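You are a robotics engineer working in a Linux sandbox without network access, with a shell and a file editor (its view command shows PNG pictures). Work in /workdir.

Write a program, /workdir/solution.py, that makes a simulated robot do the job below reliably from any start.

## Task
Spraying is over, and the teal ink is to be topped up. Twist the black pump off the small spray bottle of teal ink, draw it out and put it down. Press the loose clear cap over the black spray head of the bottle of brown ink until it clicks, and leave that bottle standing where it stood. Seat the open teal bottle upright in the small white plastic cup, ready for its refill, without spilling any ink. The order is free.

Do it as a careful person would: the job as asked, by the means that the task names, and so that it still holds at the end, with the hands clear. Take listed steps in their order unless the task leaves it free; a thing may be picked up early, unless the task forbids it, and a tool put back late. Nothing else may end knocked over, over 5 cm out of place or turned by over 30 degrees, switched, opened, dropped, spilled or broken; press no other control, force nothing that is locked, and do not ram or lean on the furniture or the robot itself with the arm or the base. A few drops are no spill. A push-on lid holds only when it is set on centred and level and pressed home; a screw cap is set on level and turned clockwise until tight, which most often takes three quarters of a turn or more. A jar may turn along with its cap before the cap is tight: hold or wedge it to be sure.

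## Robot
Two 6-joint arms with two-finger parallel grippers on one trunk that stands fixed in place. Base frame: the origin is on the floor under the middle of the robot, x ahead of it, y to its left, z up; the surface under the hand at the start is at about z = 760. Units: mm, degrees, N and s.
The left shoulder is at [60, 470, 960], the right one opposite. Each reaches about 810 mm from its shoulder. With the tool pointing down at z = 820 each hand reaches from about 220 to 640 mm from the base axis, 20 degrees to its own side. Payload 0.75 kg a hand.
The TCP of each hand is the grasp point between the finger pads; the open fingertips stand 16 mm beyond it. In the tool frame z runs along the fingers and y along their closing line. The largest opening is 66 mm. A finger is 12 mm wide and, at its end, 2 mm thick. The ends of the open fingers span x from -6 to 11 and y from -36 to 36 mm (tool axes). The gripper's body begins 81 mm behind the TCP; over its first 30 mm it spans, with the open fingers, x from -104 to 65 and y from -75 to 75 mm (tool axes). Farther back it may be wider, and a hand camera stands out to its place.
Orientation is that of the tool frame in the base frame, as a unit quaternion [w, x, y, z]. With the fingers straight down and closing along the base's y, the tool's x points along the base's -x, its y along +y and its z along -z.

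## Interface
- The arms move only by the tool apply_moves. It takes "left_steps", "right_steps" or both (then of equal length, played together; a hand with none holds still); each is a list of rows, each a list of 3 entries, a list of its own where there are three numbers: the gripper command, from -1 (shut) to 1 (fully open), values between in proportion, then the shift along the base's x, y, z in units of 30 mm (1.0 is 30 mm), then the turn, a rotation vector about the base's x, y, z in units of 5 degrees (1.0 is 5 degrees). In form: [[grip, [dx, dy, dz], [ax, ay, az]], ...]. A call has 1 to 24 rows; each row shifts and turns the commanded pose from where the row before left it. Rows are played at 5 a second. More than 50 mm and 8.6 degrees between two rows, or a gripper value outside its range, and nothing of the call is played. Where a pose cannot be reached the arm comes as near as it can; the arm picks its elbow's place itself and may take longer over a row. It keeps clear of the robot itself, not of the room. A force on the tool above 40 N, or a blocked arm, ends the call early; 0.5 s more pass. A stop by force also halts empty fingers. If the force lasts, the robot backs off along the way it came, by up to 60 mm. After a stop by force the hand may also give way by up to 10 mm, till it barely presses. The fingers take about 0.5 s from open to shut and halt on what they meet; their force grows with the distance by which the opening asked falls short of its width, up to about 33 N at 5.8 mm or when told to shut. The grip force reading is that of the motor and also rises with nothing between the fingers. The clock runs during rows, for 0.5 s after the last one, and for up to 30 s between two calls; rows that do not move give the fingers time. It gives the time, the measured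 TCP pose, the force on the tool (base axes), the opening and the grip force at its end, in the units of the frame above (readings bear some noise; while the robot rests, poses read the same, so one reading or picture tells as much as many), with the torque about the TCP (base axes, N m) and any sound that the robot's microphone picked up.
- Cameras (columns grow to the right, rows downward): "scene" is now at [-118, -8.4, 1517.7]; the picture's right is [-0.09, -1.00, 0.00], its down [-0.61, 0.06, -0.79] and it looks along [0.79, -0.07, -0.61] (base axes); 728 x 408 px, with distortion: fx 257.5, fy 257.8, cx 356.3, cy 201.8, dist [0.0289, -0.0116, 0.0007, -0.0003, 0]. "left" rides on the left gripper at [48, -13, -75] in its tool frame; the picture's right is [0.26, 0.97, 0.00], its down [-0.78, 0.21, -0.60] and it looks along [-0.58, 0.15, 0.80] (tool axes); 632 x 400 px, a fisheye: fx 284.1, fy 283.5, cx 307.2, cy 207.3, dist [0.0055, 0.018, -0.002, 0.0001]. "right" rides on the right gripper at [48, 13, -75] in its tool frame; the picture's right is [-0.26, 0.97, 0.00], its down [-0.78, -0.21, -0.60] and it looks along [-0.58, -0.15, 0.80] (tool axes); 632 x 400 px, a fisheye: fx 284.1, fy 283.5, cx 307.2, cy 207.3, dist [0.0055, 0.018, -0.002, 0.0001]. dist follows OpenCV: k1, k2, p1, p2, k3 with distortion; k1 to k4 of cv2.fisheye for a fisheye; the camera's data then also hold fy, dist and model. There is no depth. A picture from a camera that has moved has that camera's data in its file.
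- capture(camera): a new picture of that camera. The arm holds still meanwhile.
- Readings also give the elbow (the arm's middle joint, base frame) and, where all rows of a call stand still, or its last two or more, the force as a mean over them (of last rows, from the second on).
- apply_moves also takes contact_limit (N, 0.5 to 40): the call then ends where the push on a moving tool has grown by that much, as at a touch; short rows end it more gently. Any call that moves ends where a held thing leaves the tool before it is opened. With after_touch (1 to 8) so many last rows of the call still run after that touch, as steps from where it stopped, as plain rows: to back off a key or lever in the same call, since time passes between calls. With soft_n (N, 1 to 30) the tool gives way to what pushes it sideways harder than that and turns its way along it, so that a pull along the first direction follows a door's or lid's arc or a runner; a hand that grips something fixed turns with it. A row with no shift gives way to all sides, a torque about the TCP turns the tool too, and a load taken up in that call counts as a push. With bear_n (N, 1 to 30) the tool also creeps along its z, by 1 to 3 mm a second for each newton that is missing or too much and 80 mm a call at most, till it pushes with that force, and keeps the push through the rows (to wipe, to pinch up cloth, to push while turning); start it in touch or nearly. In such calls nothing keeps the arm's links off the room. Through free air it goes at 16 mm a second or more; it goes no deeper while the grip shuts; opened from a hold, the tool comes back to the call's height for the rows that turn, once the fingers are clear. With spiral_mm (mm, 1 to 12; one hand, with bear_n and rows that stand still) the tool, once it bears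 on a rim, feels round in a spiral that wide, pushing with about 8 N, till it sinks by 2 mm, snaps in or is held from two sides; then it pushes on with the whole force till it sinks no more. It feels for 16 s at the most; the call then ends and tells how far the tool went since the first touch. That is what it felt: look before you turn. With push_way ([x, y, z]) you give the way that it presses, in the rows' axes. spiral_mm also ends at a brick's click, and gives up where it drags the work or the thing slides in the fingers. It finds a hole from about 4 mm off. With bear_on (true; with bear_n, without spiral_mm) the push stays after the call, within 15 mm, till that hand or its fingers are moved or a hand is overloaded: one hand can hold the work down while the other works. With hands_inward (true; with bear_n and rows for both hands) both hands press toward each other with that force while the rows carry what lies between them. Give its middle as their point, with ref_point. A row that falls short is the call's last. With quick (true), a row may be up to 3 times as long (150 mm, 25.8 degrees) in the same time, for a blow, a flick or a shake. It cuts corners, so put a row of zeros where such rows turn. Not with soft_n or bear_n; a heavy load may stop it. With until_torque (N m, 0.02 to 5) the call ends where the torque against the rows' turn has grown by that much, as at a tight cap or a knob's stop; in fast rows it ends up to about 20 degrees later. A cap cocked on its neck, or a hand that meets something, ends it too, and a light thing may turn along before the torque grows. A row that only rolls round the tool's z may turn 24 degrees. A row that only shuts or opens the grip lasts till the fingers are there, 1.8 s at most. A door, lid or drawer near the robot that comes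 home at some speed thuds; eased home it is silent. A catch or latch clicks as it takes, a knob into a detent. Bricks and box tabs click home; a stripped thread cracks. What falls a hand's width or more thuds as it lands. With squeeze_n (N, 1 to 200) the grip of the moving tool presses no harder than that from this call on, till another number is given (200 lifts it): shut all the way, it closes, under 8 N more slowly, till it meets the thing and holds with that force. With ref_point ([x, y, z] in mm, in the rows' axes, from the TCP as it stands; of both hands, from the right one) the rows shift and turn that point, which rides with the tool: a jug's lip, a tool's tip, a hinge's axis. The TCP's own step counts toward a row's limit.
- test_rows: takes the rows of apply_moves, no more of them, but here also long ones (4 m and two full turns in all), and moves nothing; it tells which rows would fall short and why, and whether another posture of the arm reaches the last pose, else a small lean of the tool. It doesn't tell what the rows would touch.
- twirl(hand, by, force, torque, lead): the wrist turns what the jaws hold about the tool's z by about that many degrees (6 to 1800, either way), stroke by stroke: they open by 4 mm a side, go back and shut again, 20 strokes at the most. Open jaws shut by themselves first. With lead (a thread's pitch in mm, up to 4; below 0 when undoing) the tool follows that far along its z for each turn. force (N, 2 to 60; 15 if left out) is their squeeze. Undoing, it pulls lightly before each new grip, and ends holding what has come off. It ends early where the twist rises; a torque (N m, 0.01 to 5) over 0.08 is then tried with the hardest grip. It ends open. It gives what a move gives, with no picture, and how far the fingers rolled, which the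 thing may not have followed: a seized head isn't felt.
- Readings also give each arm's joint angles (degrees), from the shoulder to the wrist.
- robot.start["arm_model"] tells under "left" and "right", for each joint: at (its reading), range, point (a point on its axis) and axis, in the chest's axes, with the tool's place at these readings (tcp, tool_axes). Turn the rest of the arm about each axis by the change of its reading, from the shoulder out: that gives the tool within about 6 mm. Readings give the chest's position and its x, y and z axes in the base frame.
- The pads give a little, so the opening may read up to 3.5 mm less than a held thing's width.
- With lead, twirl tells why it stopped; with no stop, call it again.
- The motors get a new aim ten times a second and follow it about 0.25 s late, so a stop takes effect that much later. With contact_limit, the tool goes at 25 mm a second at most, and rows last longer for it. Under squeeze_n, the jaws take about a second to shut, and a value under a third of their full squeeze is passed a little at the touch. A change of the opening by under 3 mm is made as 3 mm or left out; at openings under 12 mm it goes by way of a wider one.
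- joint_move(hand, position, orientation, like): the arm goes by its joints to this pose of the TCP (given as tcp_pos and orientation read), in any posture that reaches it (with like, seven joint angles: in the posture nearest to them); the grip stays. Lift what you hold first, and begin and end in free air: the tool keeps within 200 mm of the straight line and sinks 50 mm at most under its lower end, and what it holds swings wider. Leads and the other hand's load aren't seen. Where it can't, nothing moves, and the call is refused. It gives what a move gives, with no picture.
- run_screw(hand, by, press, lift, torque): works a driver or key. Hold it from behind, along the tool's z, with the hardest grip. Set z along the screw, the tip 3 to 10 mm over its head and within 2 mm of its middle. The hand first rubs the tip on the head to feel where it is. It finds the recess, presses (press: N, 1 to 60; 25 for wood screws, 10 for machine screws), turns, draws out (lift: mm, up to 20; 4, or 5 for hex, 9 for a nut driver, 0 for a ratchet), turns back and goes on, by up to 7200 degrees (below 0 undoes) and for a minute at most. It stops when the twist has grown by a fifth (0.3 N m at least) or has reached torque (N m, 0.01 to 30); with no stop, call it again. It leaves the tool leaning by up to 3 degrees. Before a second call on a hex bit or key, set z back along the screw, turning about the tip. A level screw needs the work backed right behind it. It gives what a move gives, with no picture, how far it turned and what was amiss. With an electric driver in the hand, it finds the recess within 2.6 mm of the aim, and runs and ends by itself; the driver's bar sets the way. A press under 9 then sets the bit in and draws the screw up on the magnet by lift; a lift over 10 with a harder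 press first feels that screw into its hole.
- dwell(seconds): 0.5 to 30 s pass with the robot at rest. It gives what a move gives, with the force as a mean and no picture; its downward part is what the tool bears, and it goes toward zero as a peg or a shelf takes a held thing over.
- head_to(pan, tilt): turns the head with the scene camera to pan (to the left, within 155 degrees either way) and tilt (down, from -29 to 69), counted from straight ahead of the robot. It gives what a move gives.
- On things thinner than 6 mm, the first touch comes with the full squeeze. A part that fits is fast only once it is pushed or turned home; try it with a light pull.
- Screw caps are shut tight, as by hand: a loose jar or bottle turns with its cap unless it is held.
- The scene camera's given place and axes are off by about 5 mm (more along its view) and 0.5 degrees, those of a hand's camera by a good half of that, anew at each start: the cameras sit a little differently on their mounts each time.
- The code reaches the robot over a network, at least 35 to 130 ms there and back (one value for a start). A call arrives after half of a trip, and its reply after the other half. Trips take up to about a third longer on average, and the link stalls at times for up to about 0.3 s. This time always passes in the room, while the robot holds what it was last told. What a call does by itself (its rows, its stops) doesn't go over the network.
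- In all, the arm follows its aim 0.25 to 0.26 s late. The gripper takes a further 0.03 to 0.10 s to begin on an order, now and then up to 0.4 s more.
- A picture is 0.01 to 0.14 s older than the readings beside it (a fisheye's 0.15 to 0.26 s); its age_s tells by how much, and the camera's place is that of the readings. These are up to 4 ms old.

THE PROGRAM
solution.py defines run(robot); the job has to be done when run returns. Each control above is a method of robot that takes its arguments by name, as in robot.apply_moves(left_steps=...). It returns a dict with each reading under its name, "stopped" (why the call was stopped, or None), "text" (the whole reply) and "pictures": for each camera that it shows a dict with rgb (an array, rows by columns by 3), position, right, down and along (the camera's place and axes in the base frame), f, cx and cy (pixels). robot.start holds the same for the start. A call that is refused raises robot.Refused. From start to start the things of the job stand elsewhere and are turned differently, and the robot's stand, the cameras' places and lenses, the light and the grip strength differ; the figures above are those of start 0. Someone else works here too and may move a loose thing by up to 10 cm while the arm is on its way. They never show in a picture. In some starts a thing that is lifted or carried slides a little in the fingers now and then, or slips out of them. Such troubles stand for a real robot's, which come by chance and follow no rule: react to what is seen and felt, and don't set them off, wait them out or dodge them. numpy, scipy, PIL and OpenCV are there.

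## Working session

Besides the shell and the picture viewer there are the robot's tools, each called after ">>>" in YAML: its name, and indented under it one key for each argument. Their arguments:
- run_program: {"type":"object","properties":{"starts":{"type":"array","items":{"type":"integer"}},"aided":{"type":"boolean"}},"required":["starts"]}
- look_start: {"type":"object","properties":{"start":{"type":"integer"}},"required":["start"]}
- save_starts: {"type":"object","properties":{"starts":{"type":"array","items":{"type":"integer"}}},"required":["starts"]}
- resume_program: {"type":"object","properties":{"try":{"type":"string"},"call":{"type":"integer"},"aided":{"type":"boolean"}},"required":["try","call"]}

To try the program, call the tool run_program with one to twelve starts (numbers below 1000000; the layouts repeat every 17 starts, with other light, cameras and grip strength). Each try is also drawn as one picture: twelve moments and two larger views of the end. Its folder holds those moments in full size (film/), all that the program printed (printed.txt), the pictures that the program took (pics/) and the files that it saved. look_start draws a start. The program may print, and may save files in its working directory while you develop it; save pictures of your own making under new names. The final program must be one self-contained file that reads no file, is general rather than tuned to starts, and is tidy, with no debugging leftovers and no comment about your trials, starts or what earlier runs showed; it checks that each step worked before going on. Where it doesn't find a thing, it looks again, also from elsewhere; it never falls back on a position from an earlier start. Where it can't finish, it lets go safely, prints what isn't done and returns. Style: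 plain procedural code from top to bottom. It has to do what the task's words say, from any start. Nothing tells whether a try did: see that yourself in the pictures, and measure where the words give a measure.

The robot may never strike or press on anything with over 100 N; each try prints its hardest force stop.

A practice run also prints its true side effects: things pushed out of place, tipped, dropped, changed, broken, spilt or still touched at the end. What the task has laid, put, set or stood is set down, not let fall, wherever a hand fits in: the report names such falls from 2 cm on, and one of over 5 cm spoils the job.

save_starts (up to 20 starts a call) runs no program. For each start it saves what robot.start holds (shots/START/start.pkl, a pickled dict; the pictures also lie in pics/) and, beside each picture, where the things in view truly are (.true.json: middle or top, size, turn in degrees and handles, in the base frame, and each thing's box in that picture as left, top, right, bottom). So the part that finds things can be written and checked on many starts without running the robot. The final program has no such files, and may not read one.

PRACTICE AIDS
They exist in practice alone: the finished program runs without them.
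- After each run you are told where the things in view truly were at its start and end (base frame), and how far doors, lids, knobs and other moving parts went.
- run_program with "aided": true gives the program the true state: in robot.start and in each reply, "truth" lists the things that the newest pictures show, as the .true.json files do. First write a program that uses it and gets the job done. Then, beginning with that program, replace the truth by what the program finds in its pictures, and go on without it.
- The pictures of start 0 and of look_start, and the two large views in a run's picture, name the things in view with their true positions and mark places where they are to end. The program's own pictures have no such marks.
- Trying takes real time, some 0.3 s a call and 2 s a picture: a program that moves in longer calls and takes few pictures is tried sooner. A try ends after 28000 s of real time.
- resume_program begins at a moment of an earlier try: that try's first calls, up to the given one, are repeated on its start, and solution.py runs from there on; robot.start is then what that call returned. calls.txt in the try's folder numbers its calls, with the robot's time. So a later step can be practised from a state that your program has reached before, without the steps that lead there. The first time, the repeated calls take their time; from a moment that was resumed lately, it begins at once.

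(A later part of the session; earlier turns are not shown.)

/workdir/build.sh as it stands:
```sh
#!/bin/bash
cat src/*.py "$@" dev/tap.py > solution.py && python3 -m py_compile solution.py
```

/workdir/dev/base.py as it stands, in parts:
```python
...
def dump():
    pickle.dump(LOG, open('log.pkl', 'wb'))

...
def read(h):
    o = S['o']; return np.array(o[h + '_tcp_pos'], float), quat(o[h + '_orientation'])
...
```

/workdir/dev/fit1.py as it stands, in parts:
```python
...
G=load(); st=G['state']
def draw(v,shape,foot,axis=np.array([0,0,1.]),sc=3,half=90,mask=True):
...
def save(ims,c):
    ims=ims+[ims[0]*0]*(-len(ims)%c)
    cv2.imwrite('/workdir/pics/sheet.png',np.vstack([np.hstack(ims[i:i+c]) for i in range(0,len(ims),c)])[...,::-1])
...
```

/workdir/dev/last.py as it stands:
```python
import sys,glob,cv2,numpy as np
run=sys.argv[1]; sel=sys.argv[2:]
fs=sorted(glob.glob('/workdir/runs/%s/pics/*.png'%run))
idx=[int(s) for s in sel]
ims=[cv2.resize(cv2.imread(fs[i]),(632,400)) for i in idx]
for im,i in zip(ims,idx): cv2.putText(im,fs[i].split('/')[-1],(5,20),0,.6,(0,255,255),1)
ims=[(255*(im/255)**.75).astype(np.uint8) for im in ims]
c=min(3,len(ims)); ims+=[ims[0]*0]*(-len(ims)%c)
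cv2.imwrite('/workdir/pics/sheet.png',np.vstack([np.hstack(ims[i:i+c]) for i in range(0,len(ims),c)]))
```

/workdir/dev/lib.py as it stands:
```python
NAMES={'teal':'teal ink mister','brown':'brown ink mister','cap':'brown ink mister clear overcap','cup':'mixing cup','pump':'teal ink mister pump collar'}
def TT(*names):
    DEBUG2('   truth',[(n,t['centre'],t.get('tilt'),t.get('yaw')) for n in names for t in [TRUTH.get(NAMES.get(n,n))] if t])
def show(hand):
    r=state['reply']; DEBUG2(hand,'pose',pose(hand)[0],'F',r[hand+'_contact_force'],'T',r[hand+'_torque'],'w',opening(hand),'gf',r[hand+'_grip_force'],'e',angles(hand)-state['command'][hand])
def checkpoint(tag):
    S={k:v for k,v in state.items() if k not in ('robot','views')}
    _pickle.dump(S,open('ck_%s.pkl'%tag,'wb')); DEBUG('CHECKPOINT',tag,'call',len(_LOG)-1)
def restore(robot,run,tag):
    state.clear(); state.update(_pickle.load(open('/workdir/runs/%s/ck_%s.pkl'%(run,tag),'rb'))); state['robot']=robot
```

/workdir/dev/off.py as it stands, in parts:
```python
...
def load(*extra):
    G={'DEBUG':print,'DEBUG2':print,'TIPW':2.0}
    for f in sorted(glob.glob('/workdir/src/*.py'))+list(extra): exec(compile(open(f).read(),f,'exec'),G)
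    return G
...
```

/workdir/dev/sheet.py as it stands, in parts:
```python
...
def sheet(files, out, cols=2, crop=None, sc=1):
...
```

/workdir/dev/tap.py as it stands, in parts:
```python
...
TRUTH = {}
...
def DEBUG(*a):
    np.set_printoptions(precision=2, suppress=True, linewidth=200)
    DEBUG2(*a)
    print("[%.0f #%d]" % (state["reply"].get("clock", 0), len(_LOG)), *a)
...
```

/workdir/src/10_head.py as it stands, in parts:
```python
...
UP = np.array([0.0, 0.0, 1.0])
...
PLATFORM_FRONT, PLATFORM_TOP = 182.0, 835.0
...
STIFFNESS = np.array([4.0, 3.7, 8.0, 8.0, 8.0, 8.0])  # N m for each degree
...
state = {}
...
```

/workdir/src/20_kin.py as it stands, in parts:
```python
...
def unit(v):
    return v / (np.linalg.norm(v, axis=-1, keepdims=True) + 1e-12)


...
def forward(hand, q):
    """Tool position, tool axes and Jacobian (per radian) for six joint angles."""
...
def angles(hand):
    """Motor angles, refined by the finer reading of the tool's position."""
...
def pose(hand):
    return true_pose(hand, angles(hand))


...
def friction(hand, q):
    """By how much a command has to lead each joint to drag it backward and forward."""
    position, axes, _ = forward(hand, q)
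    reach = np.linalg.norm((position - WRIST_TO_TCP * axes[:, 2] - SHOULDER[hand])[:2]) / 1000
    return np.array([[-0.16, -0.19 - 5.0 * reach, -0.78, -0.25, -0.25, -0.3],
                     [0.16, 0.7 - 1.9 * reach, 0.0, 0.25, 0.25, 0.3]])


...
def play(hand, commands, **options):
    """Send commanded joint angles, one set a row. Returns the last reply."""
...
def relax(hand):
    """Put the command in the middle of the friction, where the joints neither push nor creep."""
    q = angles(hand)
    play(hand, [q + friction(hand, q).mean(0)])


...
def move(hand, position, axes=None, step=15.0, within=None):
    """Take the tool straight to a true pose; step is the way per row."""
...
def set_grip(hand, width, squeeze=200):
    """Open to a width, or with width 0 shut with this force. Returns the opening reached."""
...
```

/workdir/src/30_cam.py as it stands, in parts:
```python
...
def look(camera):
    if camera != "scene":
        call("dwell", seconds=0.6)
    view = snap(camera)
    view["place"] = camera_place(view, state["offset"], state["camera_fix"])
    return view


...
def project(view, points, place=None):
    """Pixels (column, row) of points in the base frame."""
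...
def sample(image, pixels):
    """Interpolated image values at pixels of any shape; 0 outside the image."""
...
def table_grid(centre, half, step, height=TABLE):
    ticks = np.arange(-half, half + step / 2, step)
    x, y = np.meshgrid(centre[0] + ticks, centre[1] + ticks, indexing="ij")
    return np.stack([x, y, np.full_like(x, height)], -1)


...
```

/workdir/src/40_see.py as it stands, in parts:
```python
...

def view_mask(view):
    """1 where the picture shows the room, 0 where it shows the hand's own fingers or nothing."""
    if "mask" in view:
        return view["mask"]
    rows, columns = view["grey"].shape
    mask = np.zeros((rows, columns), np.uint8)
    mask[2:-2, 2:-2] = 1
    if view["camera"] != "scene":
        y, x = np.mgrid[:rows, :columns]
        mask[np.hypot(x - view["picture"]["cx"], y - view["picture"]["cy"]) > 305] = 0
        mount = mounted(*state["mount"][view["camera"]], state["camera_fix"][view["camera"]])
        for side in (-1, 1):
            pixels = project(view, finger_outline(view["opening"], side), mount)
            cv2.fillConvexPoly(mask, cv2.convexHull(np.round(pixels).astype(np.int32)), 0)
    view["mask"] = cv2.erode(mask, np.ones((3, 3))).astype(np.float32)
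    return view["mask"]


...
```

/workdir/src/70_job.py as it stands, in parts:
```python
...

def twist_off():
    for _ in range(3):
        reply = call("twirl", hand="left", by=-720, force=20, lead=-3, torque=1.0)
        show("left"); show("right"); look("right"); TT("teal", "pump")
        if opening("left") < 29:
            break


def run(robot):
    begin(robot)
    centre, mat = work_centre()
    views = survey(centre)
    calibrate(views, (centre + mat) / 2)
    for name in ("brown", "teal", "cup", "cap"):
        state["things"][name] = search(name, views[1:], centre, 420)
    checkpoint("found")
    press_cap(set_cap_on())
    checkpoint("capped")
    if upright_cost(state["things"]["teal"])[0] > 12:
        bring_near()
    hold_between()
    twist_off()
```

View /workdir/runs/019_start0/film.png

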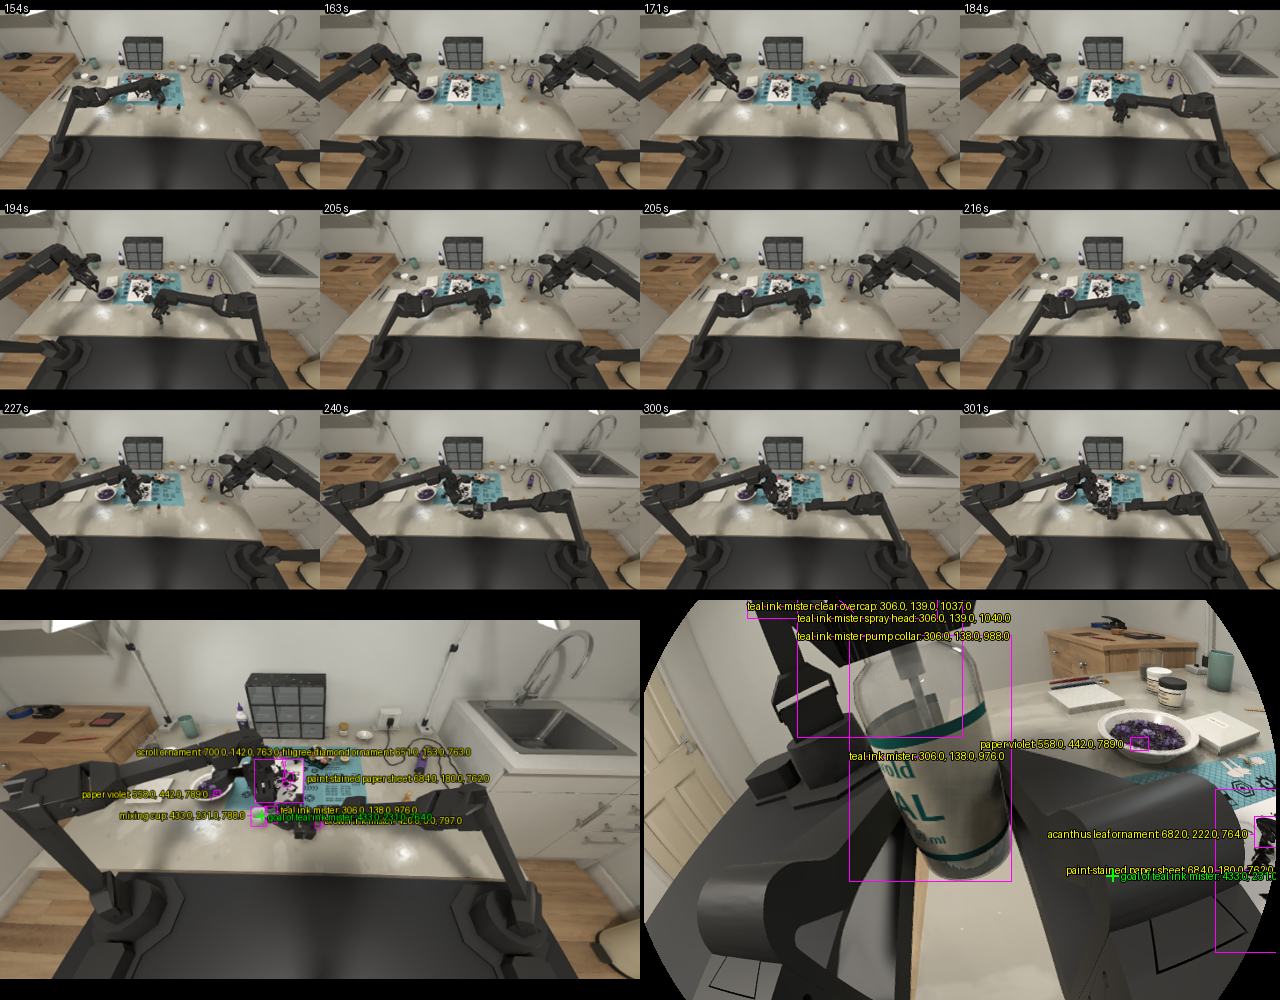

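```bash
cd /workdir; python3 - <<'E'
s=open('src/70_job.py').read()
a=s.index('def twist_off'); b=s.index('def run(')
s=s[:a]+'''def roll(hand, goal, pull=None):
    """Turn the last joint alone; with a pull, the hand draws upward with that force meanwhile."""
    q = angles(hand)
    back, ahead = friction(hand, q)
    command = q + (back + ahead) / 2
    if pull is not None:
        command[1] = q[1] + back[1]
        command += forward(hand, q)[2][2] / 1000 * pull / STIFFNESS
    play(hand, [np.r_[command[:5], angle] for angle in np.linspace(q[5], goal, int(abs(goal - q[5]) / 8) + 3)[1:]])


def twist_off():
    for stroke in range(4):
        set_grip("left", 36)
        roll("left", 120)
        set_grip("left", 0, 25)
        start = pose("left")[0] - pose("right")[0]
        for goal in (60, 0, -60, -120):
            roll("left", goal, 2)
            DEBUG("rolled", goal, angles("left")[5], pose("left")[0] - pose("right")[0] - start, TRUTH[NAMES["pump"]]["centre"], TRUTH[NAMES["pump"]]["yaw"], TRUTH[NAMES["teal"]]["centre"], TRUTH[NAMES["teal"]]["yaw"], state["reply"]["left_torque"], state["reply"]["right_torque"])
            show("left"); show("right")
        roll("left", -120, 6)
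        DEBUG("pull", pose("left")[0] - pose("right")[0] - start)
        if (pose("left")[0] - pose("right")[0] - start)[2] > 8:
            break
        relax("left")
    look("right")
    position, axes = pose("left")
    for rise in (20, 50, 80):
        move("left", position + rise * UP, axes, step=6)
        look("right"); look("left"); TT("teal", "pump")
    checkpoint("drawn")


'''+s[b:]
open('src/70_job.py','w').write(s)
E
cat > dev/r.py <<'E'
def run(robot):
    restore(robot,'019_start0','both')
    twist_off()
E
./build.sh dev/lib.py dev/r.py; tail -5 runs/019_start0/calls.txt
```

```text
209 250.3 s dwell
210 250.3 s capture
211 300.0 s twirl
212 301.1 s dwell
213 301.2 s capture
```

```bash
cd /workdir; python3 - <<'E'
s=open('dev/lib.py').read()
s=s.replace("""    _pickle.dump(S,open('ck_%s.pkl'%tag,'wb')); DEBUG('CHECKPOINT',tag,'call',len(_LOG)-1)""","""    S['calls']=state.get('calls',0)+len(_LOG)-1
    _pickle.dump(S,open('ck_%s.pkl'%tag,'wb')); DEBUG('CHECKPOINT',tag,'call',S['calls'])""")
s=s.replace("def restore(robot,run,tag):","def restore(robot,run,tag,calls=None):")
s+="    if calls: state['calls']=calls\n"
open('dev/lib.py','w').write(s)
E
sed -i "s/'both')/'both',210)/" dev/r.py; ./build.sh dev/lib.py dev/r.py
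```

```text
(no output)
```

>>> resume_program:
  try: "019_start0"
  call: 210
  aided: true

```text
start 0: the program ran to its end; ended at 307 s after 38 calls; force stops 0; side effects: teal mister tipped; teal mister is still touched; picture: runs/020_start0/film.png
truly, at the start (base frame, mm): teal ink mister middle [420.0, -150.0, 797.0], turned -90.0 degrees; brown ink mister pump collar middle [420.0, 0.0, 806.0], turned -90.0 degrees; mixing cup top [433.0, 231.0, 764.0], turned 154.0 degrees; teal ink mister spray head middle [420.0, -150.0, 859.0], slid to -0.0 (shut 0.0, open 5.0); teal ink mister clear overcap middle [420.0, -150.0, 856.0], turned -90.0 degrees; teal ink mister pump collar middle [420.0, -150.0, 806.0], turned -90.0 degrees; brown ink mister spray head middle [420.0, 0.0, 859.0], slid to -0.0 (shut 0.0, open 5.0); brown ink mister clear overcap middle [330.0, 100.0, 775.0], turned -90.0 degrees; brown ink mister middle [420.0, 0.0, 797.0], turned -90.0 degrees; mixing cup middle [433.0, 231.0, 788.0], turned 154.0 degrees; felt wax dauber middle [550.0, -380.0, 793.0], turned -90.0 degrees
truly, at the end (base frame, mm): teal ink mister middle [308.0, 118.0, 982.0], turned 166.0 degrees; brown ink mister pump collar middle [420.0, 0.0, 806.0], turned -91.0 degrees; mixing cup top [433.0, 231.0, 764.0], turned 154.0 degrees; teal ink mister pump collar middle [308.0, 125.0, 988.0], turned 166.0 degrees; teal ink mister clear overcap middle [307.0, 162.0, 1021.0], turned 166.0 degrees; teal ink mister spray head middle [307.0, 164.0, 1023.0], slid to -0.0 (shut 0.0, open 5.0); brown ink mister spray head middle [420.0, 0.0, 859.0], slid to -0.0 (shut 0.0, open 5.0); brown ink mister clear overcap middle [420.0, 0.0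, 856.0], turned -88.0 degrees; mixing cup middle [433.0, 231.0, 788.0], turned 154.0 degrees; brown ink mister middle [420.0, 0.0, 797.0], turned -91.0 degrees; filigree diamond ornament middle [651.0, 153.0, 763.0], turned -90.0 degrees; paper violet middle [558.0, 442.0, 789.0], turned -90.0 degrees; paint-stained paper sheet middle [684.0, 180.0, 762.0], its own corners [[532.0, 280.0, 761.0], [540.0, 70.0, 761.0], [828.0, 86.0, 778.0], [829.0, 290.0, 765.0]], 100% lying open; acanthus leaf ornament middle [682.0, 222.0, 764.0], turned -90.0 degrees; scroll ornament middle [700.0, 142.0, 763.0], turned -90.0 degrees
truly, parts that move: teal ink mister spray head slides from 0 (shut) to 5 (open) mm: -0 at the start, -0 to -0 on the way, -0 at the end; brown ink mister spray head slides from 0 (shut) to 5 (open) mm: -0 at the start, -0 to -0 on the way, -0 at the end
[260 #5] rolled 60 61.89999756545068 [ 0.72 -7.28  0.14] [303.0, 133.0, 989.0] -104.0 [303.0, 132.0, 980.0] -103.0 [-0.12, 0.03, 0.54] [0.17, 0.18, -0.4]
[262 #6] rolled 0 1.7999980801763642 [ -0.18 -11.28   1.26] [302.0, 127.0, 991.0] -163.0 [302.0, 125.0, 981.0] -163.0 [-0.12, 0.06, 0.41] [0.09, 0.06, -0.36]
[265 #7] rolled -60 -58.40000282452287 [  2.59 -12.35   2.84] [302.0, 119.0, 992.0] 159.0 [302.0, 117.0, 983.0] 159.0 [-0.36, -0.21, 0.44] [-0.34, -0.17, -0.41]
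[267 #8] rolled -120 -118.80000269002724 [ 18.06 -13.29   3.36] [292.0, 123.0, 992.0] 160.0 [293.0, 121.0, 983.0] 160.0 [-0.18, -0.42, 0.25] [-0.13, 0.06, -0.43]
[268 #9] pull [ 17.85 -13.05   3.51]
[282 #15] rolled 60 60.30000521369711 [ 0.64 -0.11  3.42] [309.0, 125.0, 989.0] 166.0 [309.0, 118.0, 983.0] 166.0 [0.32, 0.19, 0.02] [-0.29, 0.07, -0.26]
[284 #16] rolled 0 5.37865470864342e-06 [ 0.16 -0.26  7.17] [309.0, 125.0, 989.0] 166.0 [309.0, 118.0, 983.0] 166.0 [0.05, -0.05, 0.02] [-0.18, 0.08, -0.22]
[286 #17] rolled -60 -59.70000802726121 [ 0.3   0.49 11.01] [309.0, 125.0, 989.0] 166.0 [309.0, 118.0, 983.0] 166.0 [-0.4, -0.12, 0.06] [-0.19, 0.08, -0.22]
[289 #18] rolled -120 -119.80000755717245 [ 0.17  0.96 14.4 ] [308.0, 125.0, 989.0] 166.0 [308.0, 118.0, 982.0] 166.0 [0.28, 0.29, 0.06] [-0.14, 0.09, -0.17]
[290 #19] pull [ 0.16  1.96 19.29]
[307 #39] CHECKPOINT drawn call 248
cpu 0.779178936
```

```bash
cd /workdir; sed -i 's/roll("left", 120)/roll("left", -120)/; s/for goal in (60, 0, -60, -120):/for goal in (-100, -60, 0, 60, 120):/; s/roll("left", -120, 6)/roll("left", 120, 6)/' src/70_job.py; ./build.sh dev/lib.py dev/r.py
```

```text
(no output)
```

>>> resume_program:
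  try: "019_start0"
  call: 210
  aided: true

```text
start 0: the program ran to its end; ended at 308 s after 40 calls; force stops 0; side effects: teal mister is still touched; teal mister/cap is still touched; picture: runs/021_start0/film.png
truly, at the start (base frame, mm): teal ink mister middle [420.0, -150.0, 797.0], turned -90.0 degrees; brown ink mister pump collar middle [420.0, 0.0, 806.0], turned -90.0 degrees; mixing cup top [433.0, 231.0, 764.0], turned 154.0 degrees; teal ink mister spray head middle [420.0, -150.0, 859.0], slid to -0.0 (shut 0.0, open 5.0); teal ink mister clear overcap middle [420.0, -150.0, 856.0], turned -90.0 degrees; teal ink mister pump collar middle [420.0, -150.0, 806.0], turned -90.0 degrees; brown ink mister spray head middle [420.0, 0.0, 859.0], slid to -0.0 (shut 0.0, open 5.0); brown ink mister clear overcap middle [330.0, 100.0, 775.0], turned -90.0 degrees; brown ink mister middle [420.0, 0.0, 797.0], turned -90.0 degrees; mixing cup middle [433.0, 231.0, 788.0], turned 154.0 degrees; felt wax dauber middle [550.0, -380.0, 793.0], turned -90.0 degrees
truly, at the end (base frame, mm): teal ink mister middle [306.0, 139.0, 978.0], turned -55.0 degrees; brown ink mister pump collar middle [420.0, 0.0, 806.0], turned -91.0 degrees; mixing cup top [433.0, 231.0, 764.0], turned 154.0 degrees; teal ink mister pump collar middle [303.0, 138.0, 1085.0], turned 61.0 degrees; teal ink mister clear overcap middle [301.0, 140.0, 1134.0], turned 61.0 degrees; teal ink mister spray head middle [301.0, 140.0, 1137.0], slid to -0.0 (shut 0.0, open 5.0); brown ink mister spray head middle [420.0, 0.0, 859.0], slid to -0.0 (shut 0.0, open 5.0); brown ink mister clear overcap middle [420.0, 0.0, 856.0], turned -88.0 degrees; mixing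 cup middle [433.0, 231.0, 788.0], turned 154.0 degrees; brown ink mister middle [420.0, 0.0, 797.0], turned -91.0 degrees; filigree diamond ornament middle [651.0, 153.0, 763.0], turned -90.0 degrees; keyhole ornament middle [668.0, 185.0, 763.0], turned -90.0 degrees; paper violet middle [558.0, 442.0, 789.0], turned -90.0 degrees; paint-stained paper sheet middle [684.0, 180.0, 762.0], its own corners [[532.0, 280.0, 761.0], [540.0, 70.0, 761.0], [828.0, 86.0, 778.0], [829.0, 290.0, 765.0]], 100% lying open; acanthus leaf ornament middle [682.0, 222.0, 764.0], turned -90.0 degrees; scroll ornament middle [700.0, 142.0, 763.0], turned -90.0 degrees
truly, parts that move: teal ink mister spray head slides from 0 (shut) to 5 (open) mm: -0 at the start, -0 to -0 on the way, -0 at the end; brown ink mister spray head slides from 0 (shut) to 5 (open) mm: -0 at the start, -0 to -0 on the way, -0 at the end
[259 #5] rolled -100 -101.09999935532699 [ 0.03 -0.08  0.23] [305.0, 139.0, 988.0] -39.0 [306.0, 139.0, 978.0] -56.0 [-0.19, 0.03, -0.22] [-0.2, -0.06, 0.05]
[261 #6] rolled -60 -60.29999576674141 [-0.33  0.24  0.73] [306.0, 139.0, 989.0] 2.0 [306.0, 139.0, 979.0] -56.0 [0.12, 0.25, -0.07] [-0.08, -0.06, -0.02]
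[263 #7] rolled 0 -0.39999953724673704 [-1.02  0.07  1.38] [306.0, 139.0, 990.0] 62.0 [306.0, 139.0, 979.0] -56.0 [-0.39, -0.28, -0.05] [-0.1, -0.04, -0.04]
[265 #8] rolled 60 59.499999338921675 [-1.35 -0.32  1.66] [305.0, 140.0, 990.0] 122.0 [306.0, 140.0, 979.0] -55.0 [0.07, 0.29, -0.05] [0.36, 0.03, 0.16]
[268 #9] rolled 120 119.7000046530132 [-1.09 -1.1   2.36] [305.0, 140.0, 991.0] -178.0 [305.0, 140.0, 980.0] -55.0 [-0.21, -0.08, -0.06] [0.17, -0.02, 0.04]
[269 #10] pull [-1.08 -1.06  2.33]
[281 #16] rolled -100 -100.50000412009697 [ 0.43 -0.99  0.72] [305.0, 140.0, 991.0] -159.0 [305.0, 140.0, 979.0] -55.0 [0.18, -0.03, -0.08] [-0.23, -0.03, 0.01]
[283 #17] rolled -60 -60.499987003794594 [ 1.22 -1.43  1.04] [304.0, 140.0, 991.0] -119.0 [304.0, 140.0, 979.0] -55.0 [-0.29, -0.28, -0.04] [-0.39, -0.05, -0.11]
[286 #18] rolled 0 -0.19999879601138887 [ 2.98 -1.53  1.66] [303.0, 140.0, 992.0] -59.0 [303.0, 141.0, 980.0] -55.0 [-0.26, -0.28, 0.01] [-0.35, 0.03, -0.1]
[288 #19] rolled 60 59.900001969399874 [3.62 0.3  4.95] [303.0, 140.0, 995.0] 2.0 [304.0, 140.0, 979.0] -55.0 [0.13, 0.18, -0.06] [0.15, -0.04, 0.01]
[290 #20] rolled 120 119.59998987362701 [1.76 1.37 8.39] [305.0, 138.0, 998.0] 61.0 [305.0, 140.0, 979.0] -55.0 [0.18, 0.07, -0.01] [0.14, -0.03, 0.13]
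[291 #21] pull [ 1.    2.14 14.29]
[308 #41] CHECKPOINT drawn call 250
cpu 0.757008252
```

```bash
cd /workdir; python3 dev/last.py 021_start0 -7 -6 -4 -5 -3 -1; grep -E "moved|truth" runs/021_start0/fine.txt | tail -6
```

```text
[295 #25]    moved left [-0.8  1.2 -3. ]
[298 #29]    truth [('teal', [306.0, 139.0, 978.0], 1, -55.0), ('pump', [305.0, 137.0, 1027.0], 4, 61.0)]
[300 #31]    moved left [-1.2 -0.3  1. ]
[303 #35]    truth [('teal', [306.0, 139.0, 978.0], 1, -55.0), ('pump', [306.0, 139.0, 1053.0], 4, 61.0)]
[306 #37]    moved left [1.3 0.9 0. ]
[308 #41]    truth [('teal', [306.0, 139.0, 978.0], 1, -55.0), ('pump', [303.0, 138.0, 1085.0], 3, 61.0)]
```

View /workdir/pics/sheet.png

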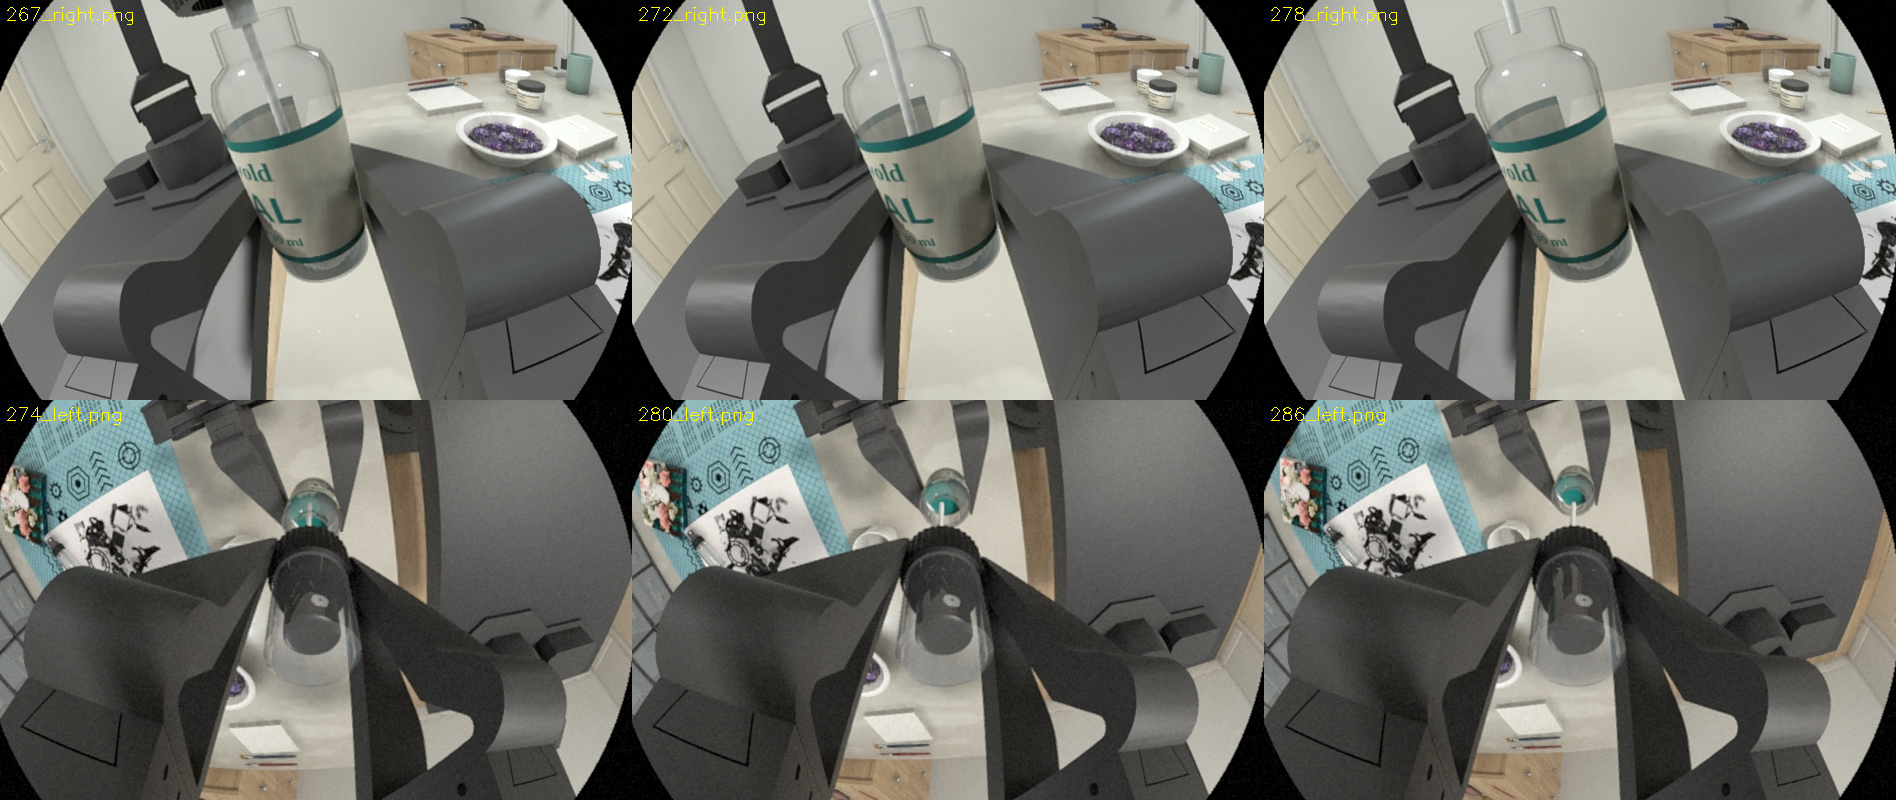

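```bash
cd /workdir/dev; cat > v1.py <<'E'
from fit1 import *
L,views,truth=restore(G,'/workdir/runs/021_start0'); ims=[]
arc,wall=G['arc'],G['wall']
v=views[-2]
f,ax,s=G['fit_shape']([v],G['SHAPES']['body'],np.array([302.6,139.2,942.2]),shifts=np.eye(3)*2,leans=[[0,0,0,.02,0,0],[0,0,0,0,.02,0]]); print(f,ax,s)
NECK=np.array(G['BODY']+arc(74,10,0,345,0,24)+wall(67,73,10,0,count=4)+wall(52,58,15,0,count=4)+wall(59,65,14.6,0,11,count=4))
ims.append(draw(v,NECK,f,ax,sc=2.5,half=140,mask=False))
for v in views[-3],views[-1]:
    g,_,s=G['fit_shape']([v],NECK,f,ax,shifts=np.eye(3)[:2]*2); print(g,s)
    ims.append(draw(v,NECK,g,ax,sc=7,half=50,mask=False))
save(ims,3)
E
python3 v1.py
```

```text
[302.04 139.58 942.47] [-0.01  0.03  1.  ] 1.5515035507885706
[299.63 136.7  942.47] 0.4949979094492681
[301.34 138.19 942.47] 0.41668180957347023
```

View /workdir/pics/sheet.png

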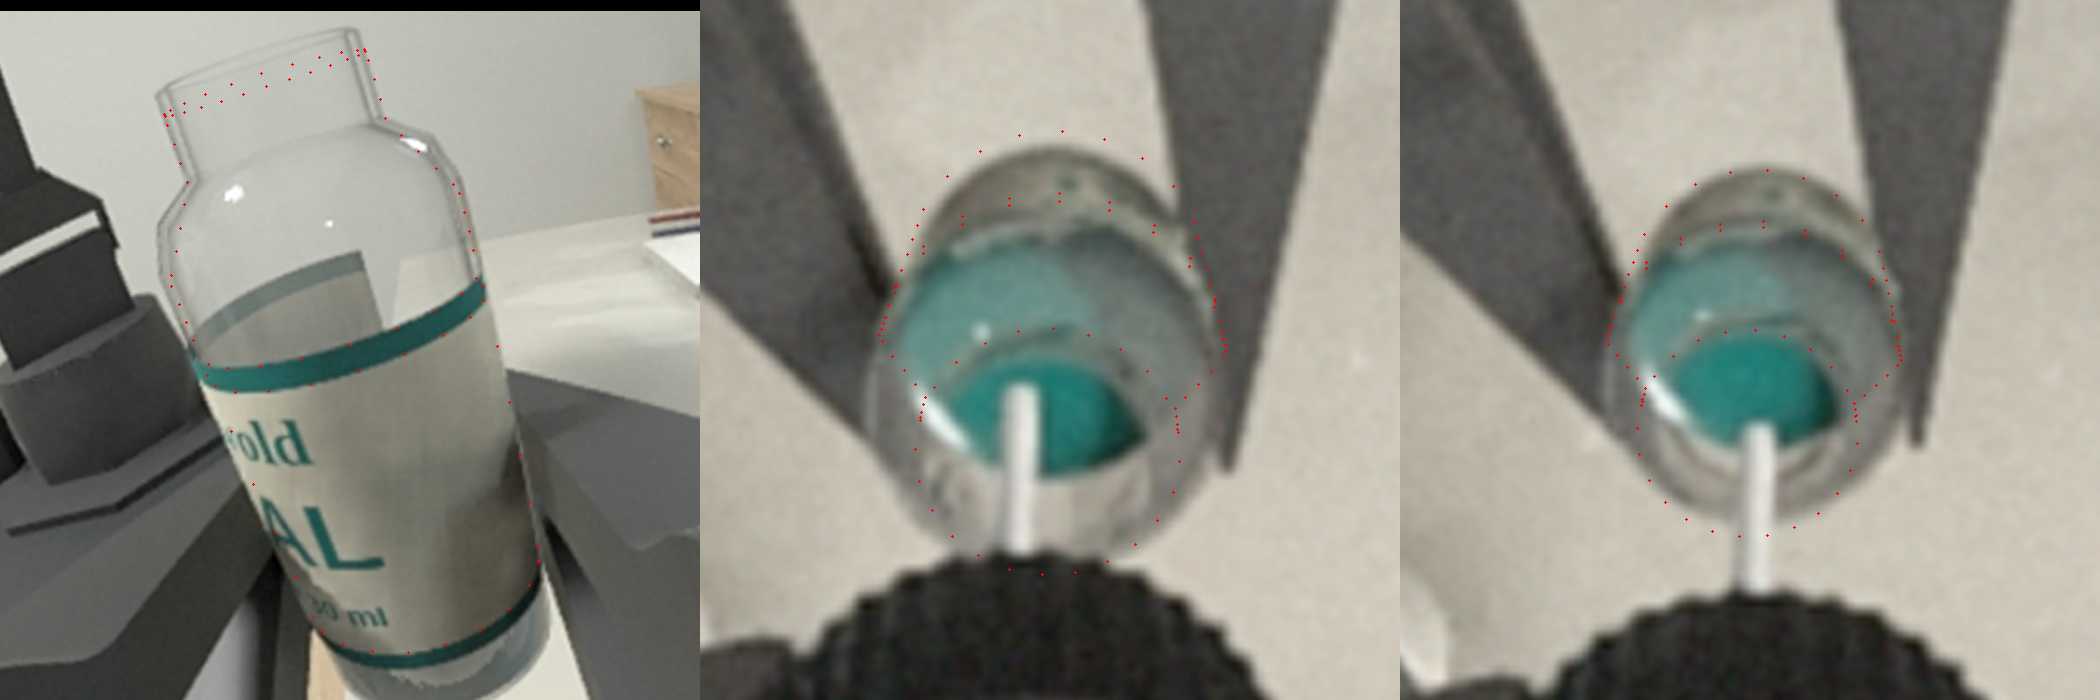

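```bash
cd /workdir; cat > src/45_bare.py <<'E'
def map_table(views, centre):
    """For a grid on the table, the distance to the nearest thing, print or edge."""
    step = 3.0
    grid = table_grid(centre, 480, step)
    feet = np.array(list(state["things"].values()))
    nearest = np.linalg.norm(grid[:, :, None] - feet, axis=-1).min(-1)
    odd, seen = np.zeros(nearest.shape), np.zeros(nearest.shape)
    for view in views:
        pixels = project(view, grid)
        ray = grid - view["place"][0]
        shown = (sample(view_mask(view), pixels) > 0.99) & (unit(ray)[..., 2] < -0.45)
        if (shown & (nearest < 90)).sum() < 300:
            continue
        colour = np.log(sample(cv2.GaussianBlur(view["rgb"], (0, 0), 1.2), pixels) + 15)
        slope = np.linalg.norm(np.gradient(colour.mean(2)), axis=0)
        colour -= np.median(colour[shown & (nearest < 90)], 0)
        odd += shown & ((np.ptp(colour, axis=2) > 0.13) | (np.abs(colour.mean(2)) > 0.5) | (slope > 0.03))
        seen += shown
    bare = (seen >= 3) & (odd < 0.5 * seen) & (grid[..., 0] > PLATFORM_FRONT)
    labels = cv2.connectedComponents((bare | (nearest < 45)).astype(np.uint8), connectivity=4)[1]
    bare = np.pad(labels == np.bincount(labels[nearest < 45]).argmax(), 1)
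    state["table"] = grid, step * cv2.distanceTransform(bare.astype(np.uint8), cv2.DIST_L2, 5)[1:-1, 1:-1]
    return odd / (seen + 1e-6)


E
cd dev; cat > bare.py <<'E'
from off import *
import cv2,time
from ov import NAMES
ims=[]
for run in sys.argv[1:]:
    G=load(); st=G['state']; L,views,truth=restore(G,'/workdir/runs/'+run)
    st['things']={n:np.array(truth[NAMES[n]]['centre'][:2]+[760.]) for n in ('teal','brown','cap','cup')}
    c=(st['things']['teal']+st['things']['brown'])/2+[0,60,0]
    vs=[v for v in views if v['camera']!='scene'][:20]
    t=time.time(); o=G['map_table'](vs,c); print(time.time()-t); grid,d=st['table']
    col=np.nanmedian([np.where((G['sample'](G['view_mask'](v),G['project'](v,grid))>.99)[...,None],G['sample'](v['rgb'],G['project'](v,grid)),np.nan) for v in vs],0)
    col=np.nan_to_num(col); a=col.copy(); a[d==0]=a[d==0]*.6+[100,0,0]; a[d>60]=a[d>60]*.6+[0,100,0]
    ims.append(np.vstack([cv2.resize(x[::-1,::-1].astype(np.uint8),None,fx=1.4,fy=1.4) for x in (a,np.repeat(o[...,None]*255,3,2))]))
cv2.imwrite('/workdir/pics/sheet.png',np.hstack(ims)[...,::-1])
E
python3 bare.py 017_start0 005_start3 005_start5 005_start6 2>&1 | grep -v -i warn | tail
```

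```text
  col=np.nanmedian([np.where((G['sample'](G['view_mask'](v),G['project'](v,grid))>.99)[...,None],G['sample'](v['rgb'],G['project'](v,grid)),np.nan) for v in vs],0)
0.6744630336761475
0.6004116535186768
0.5556850433349609
0.503000020980835
```

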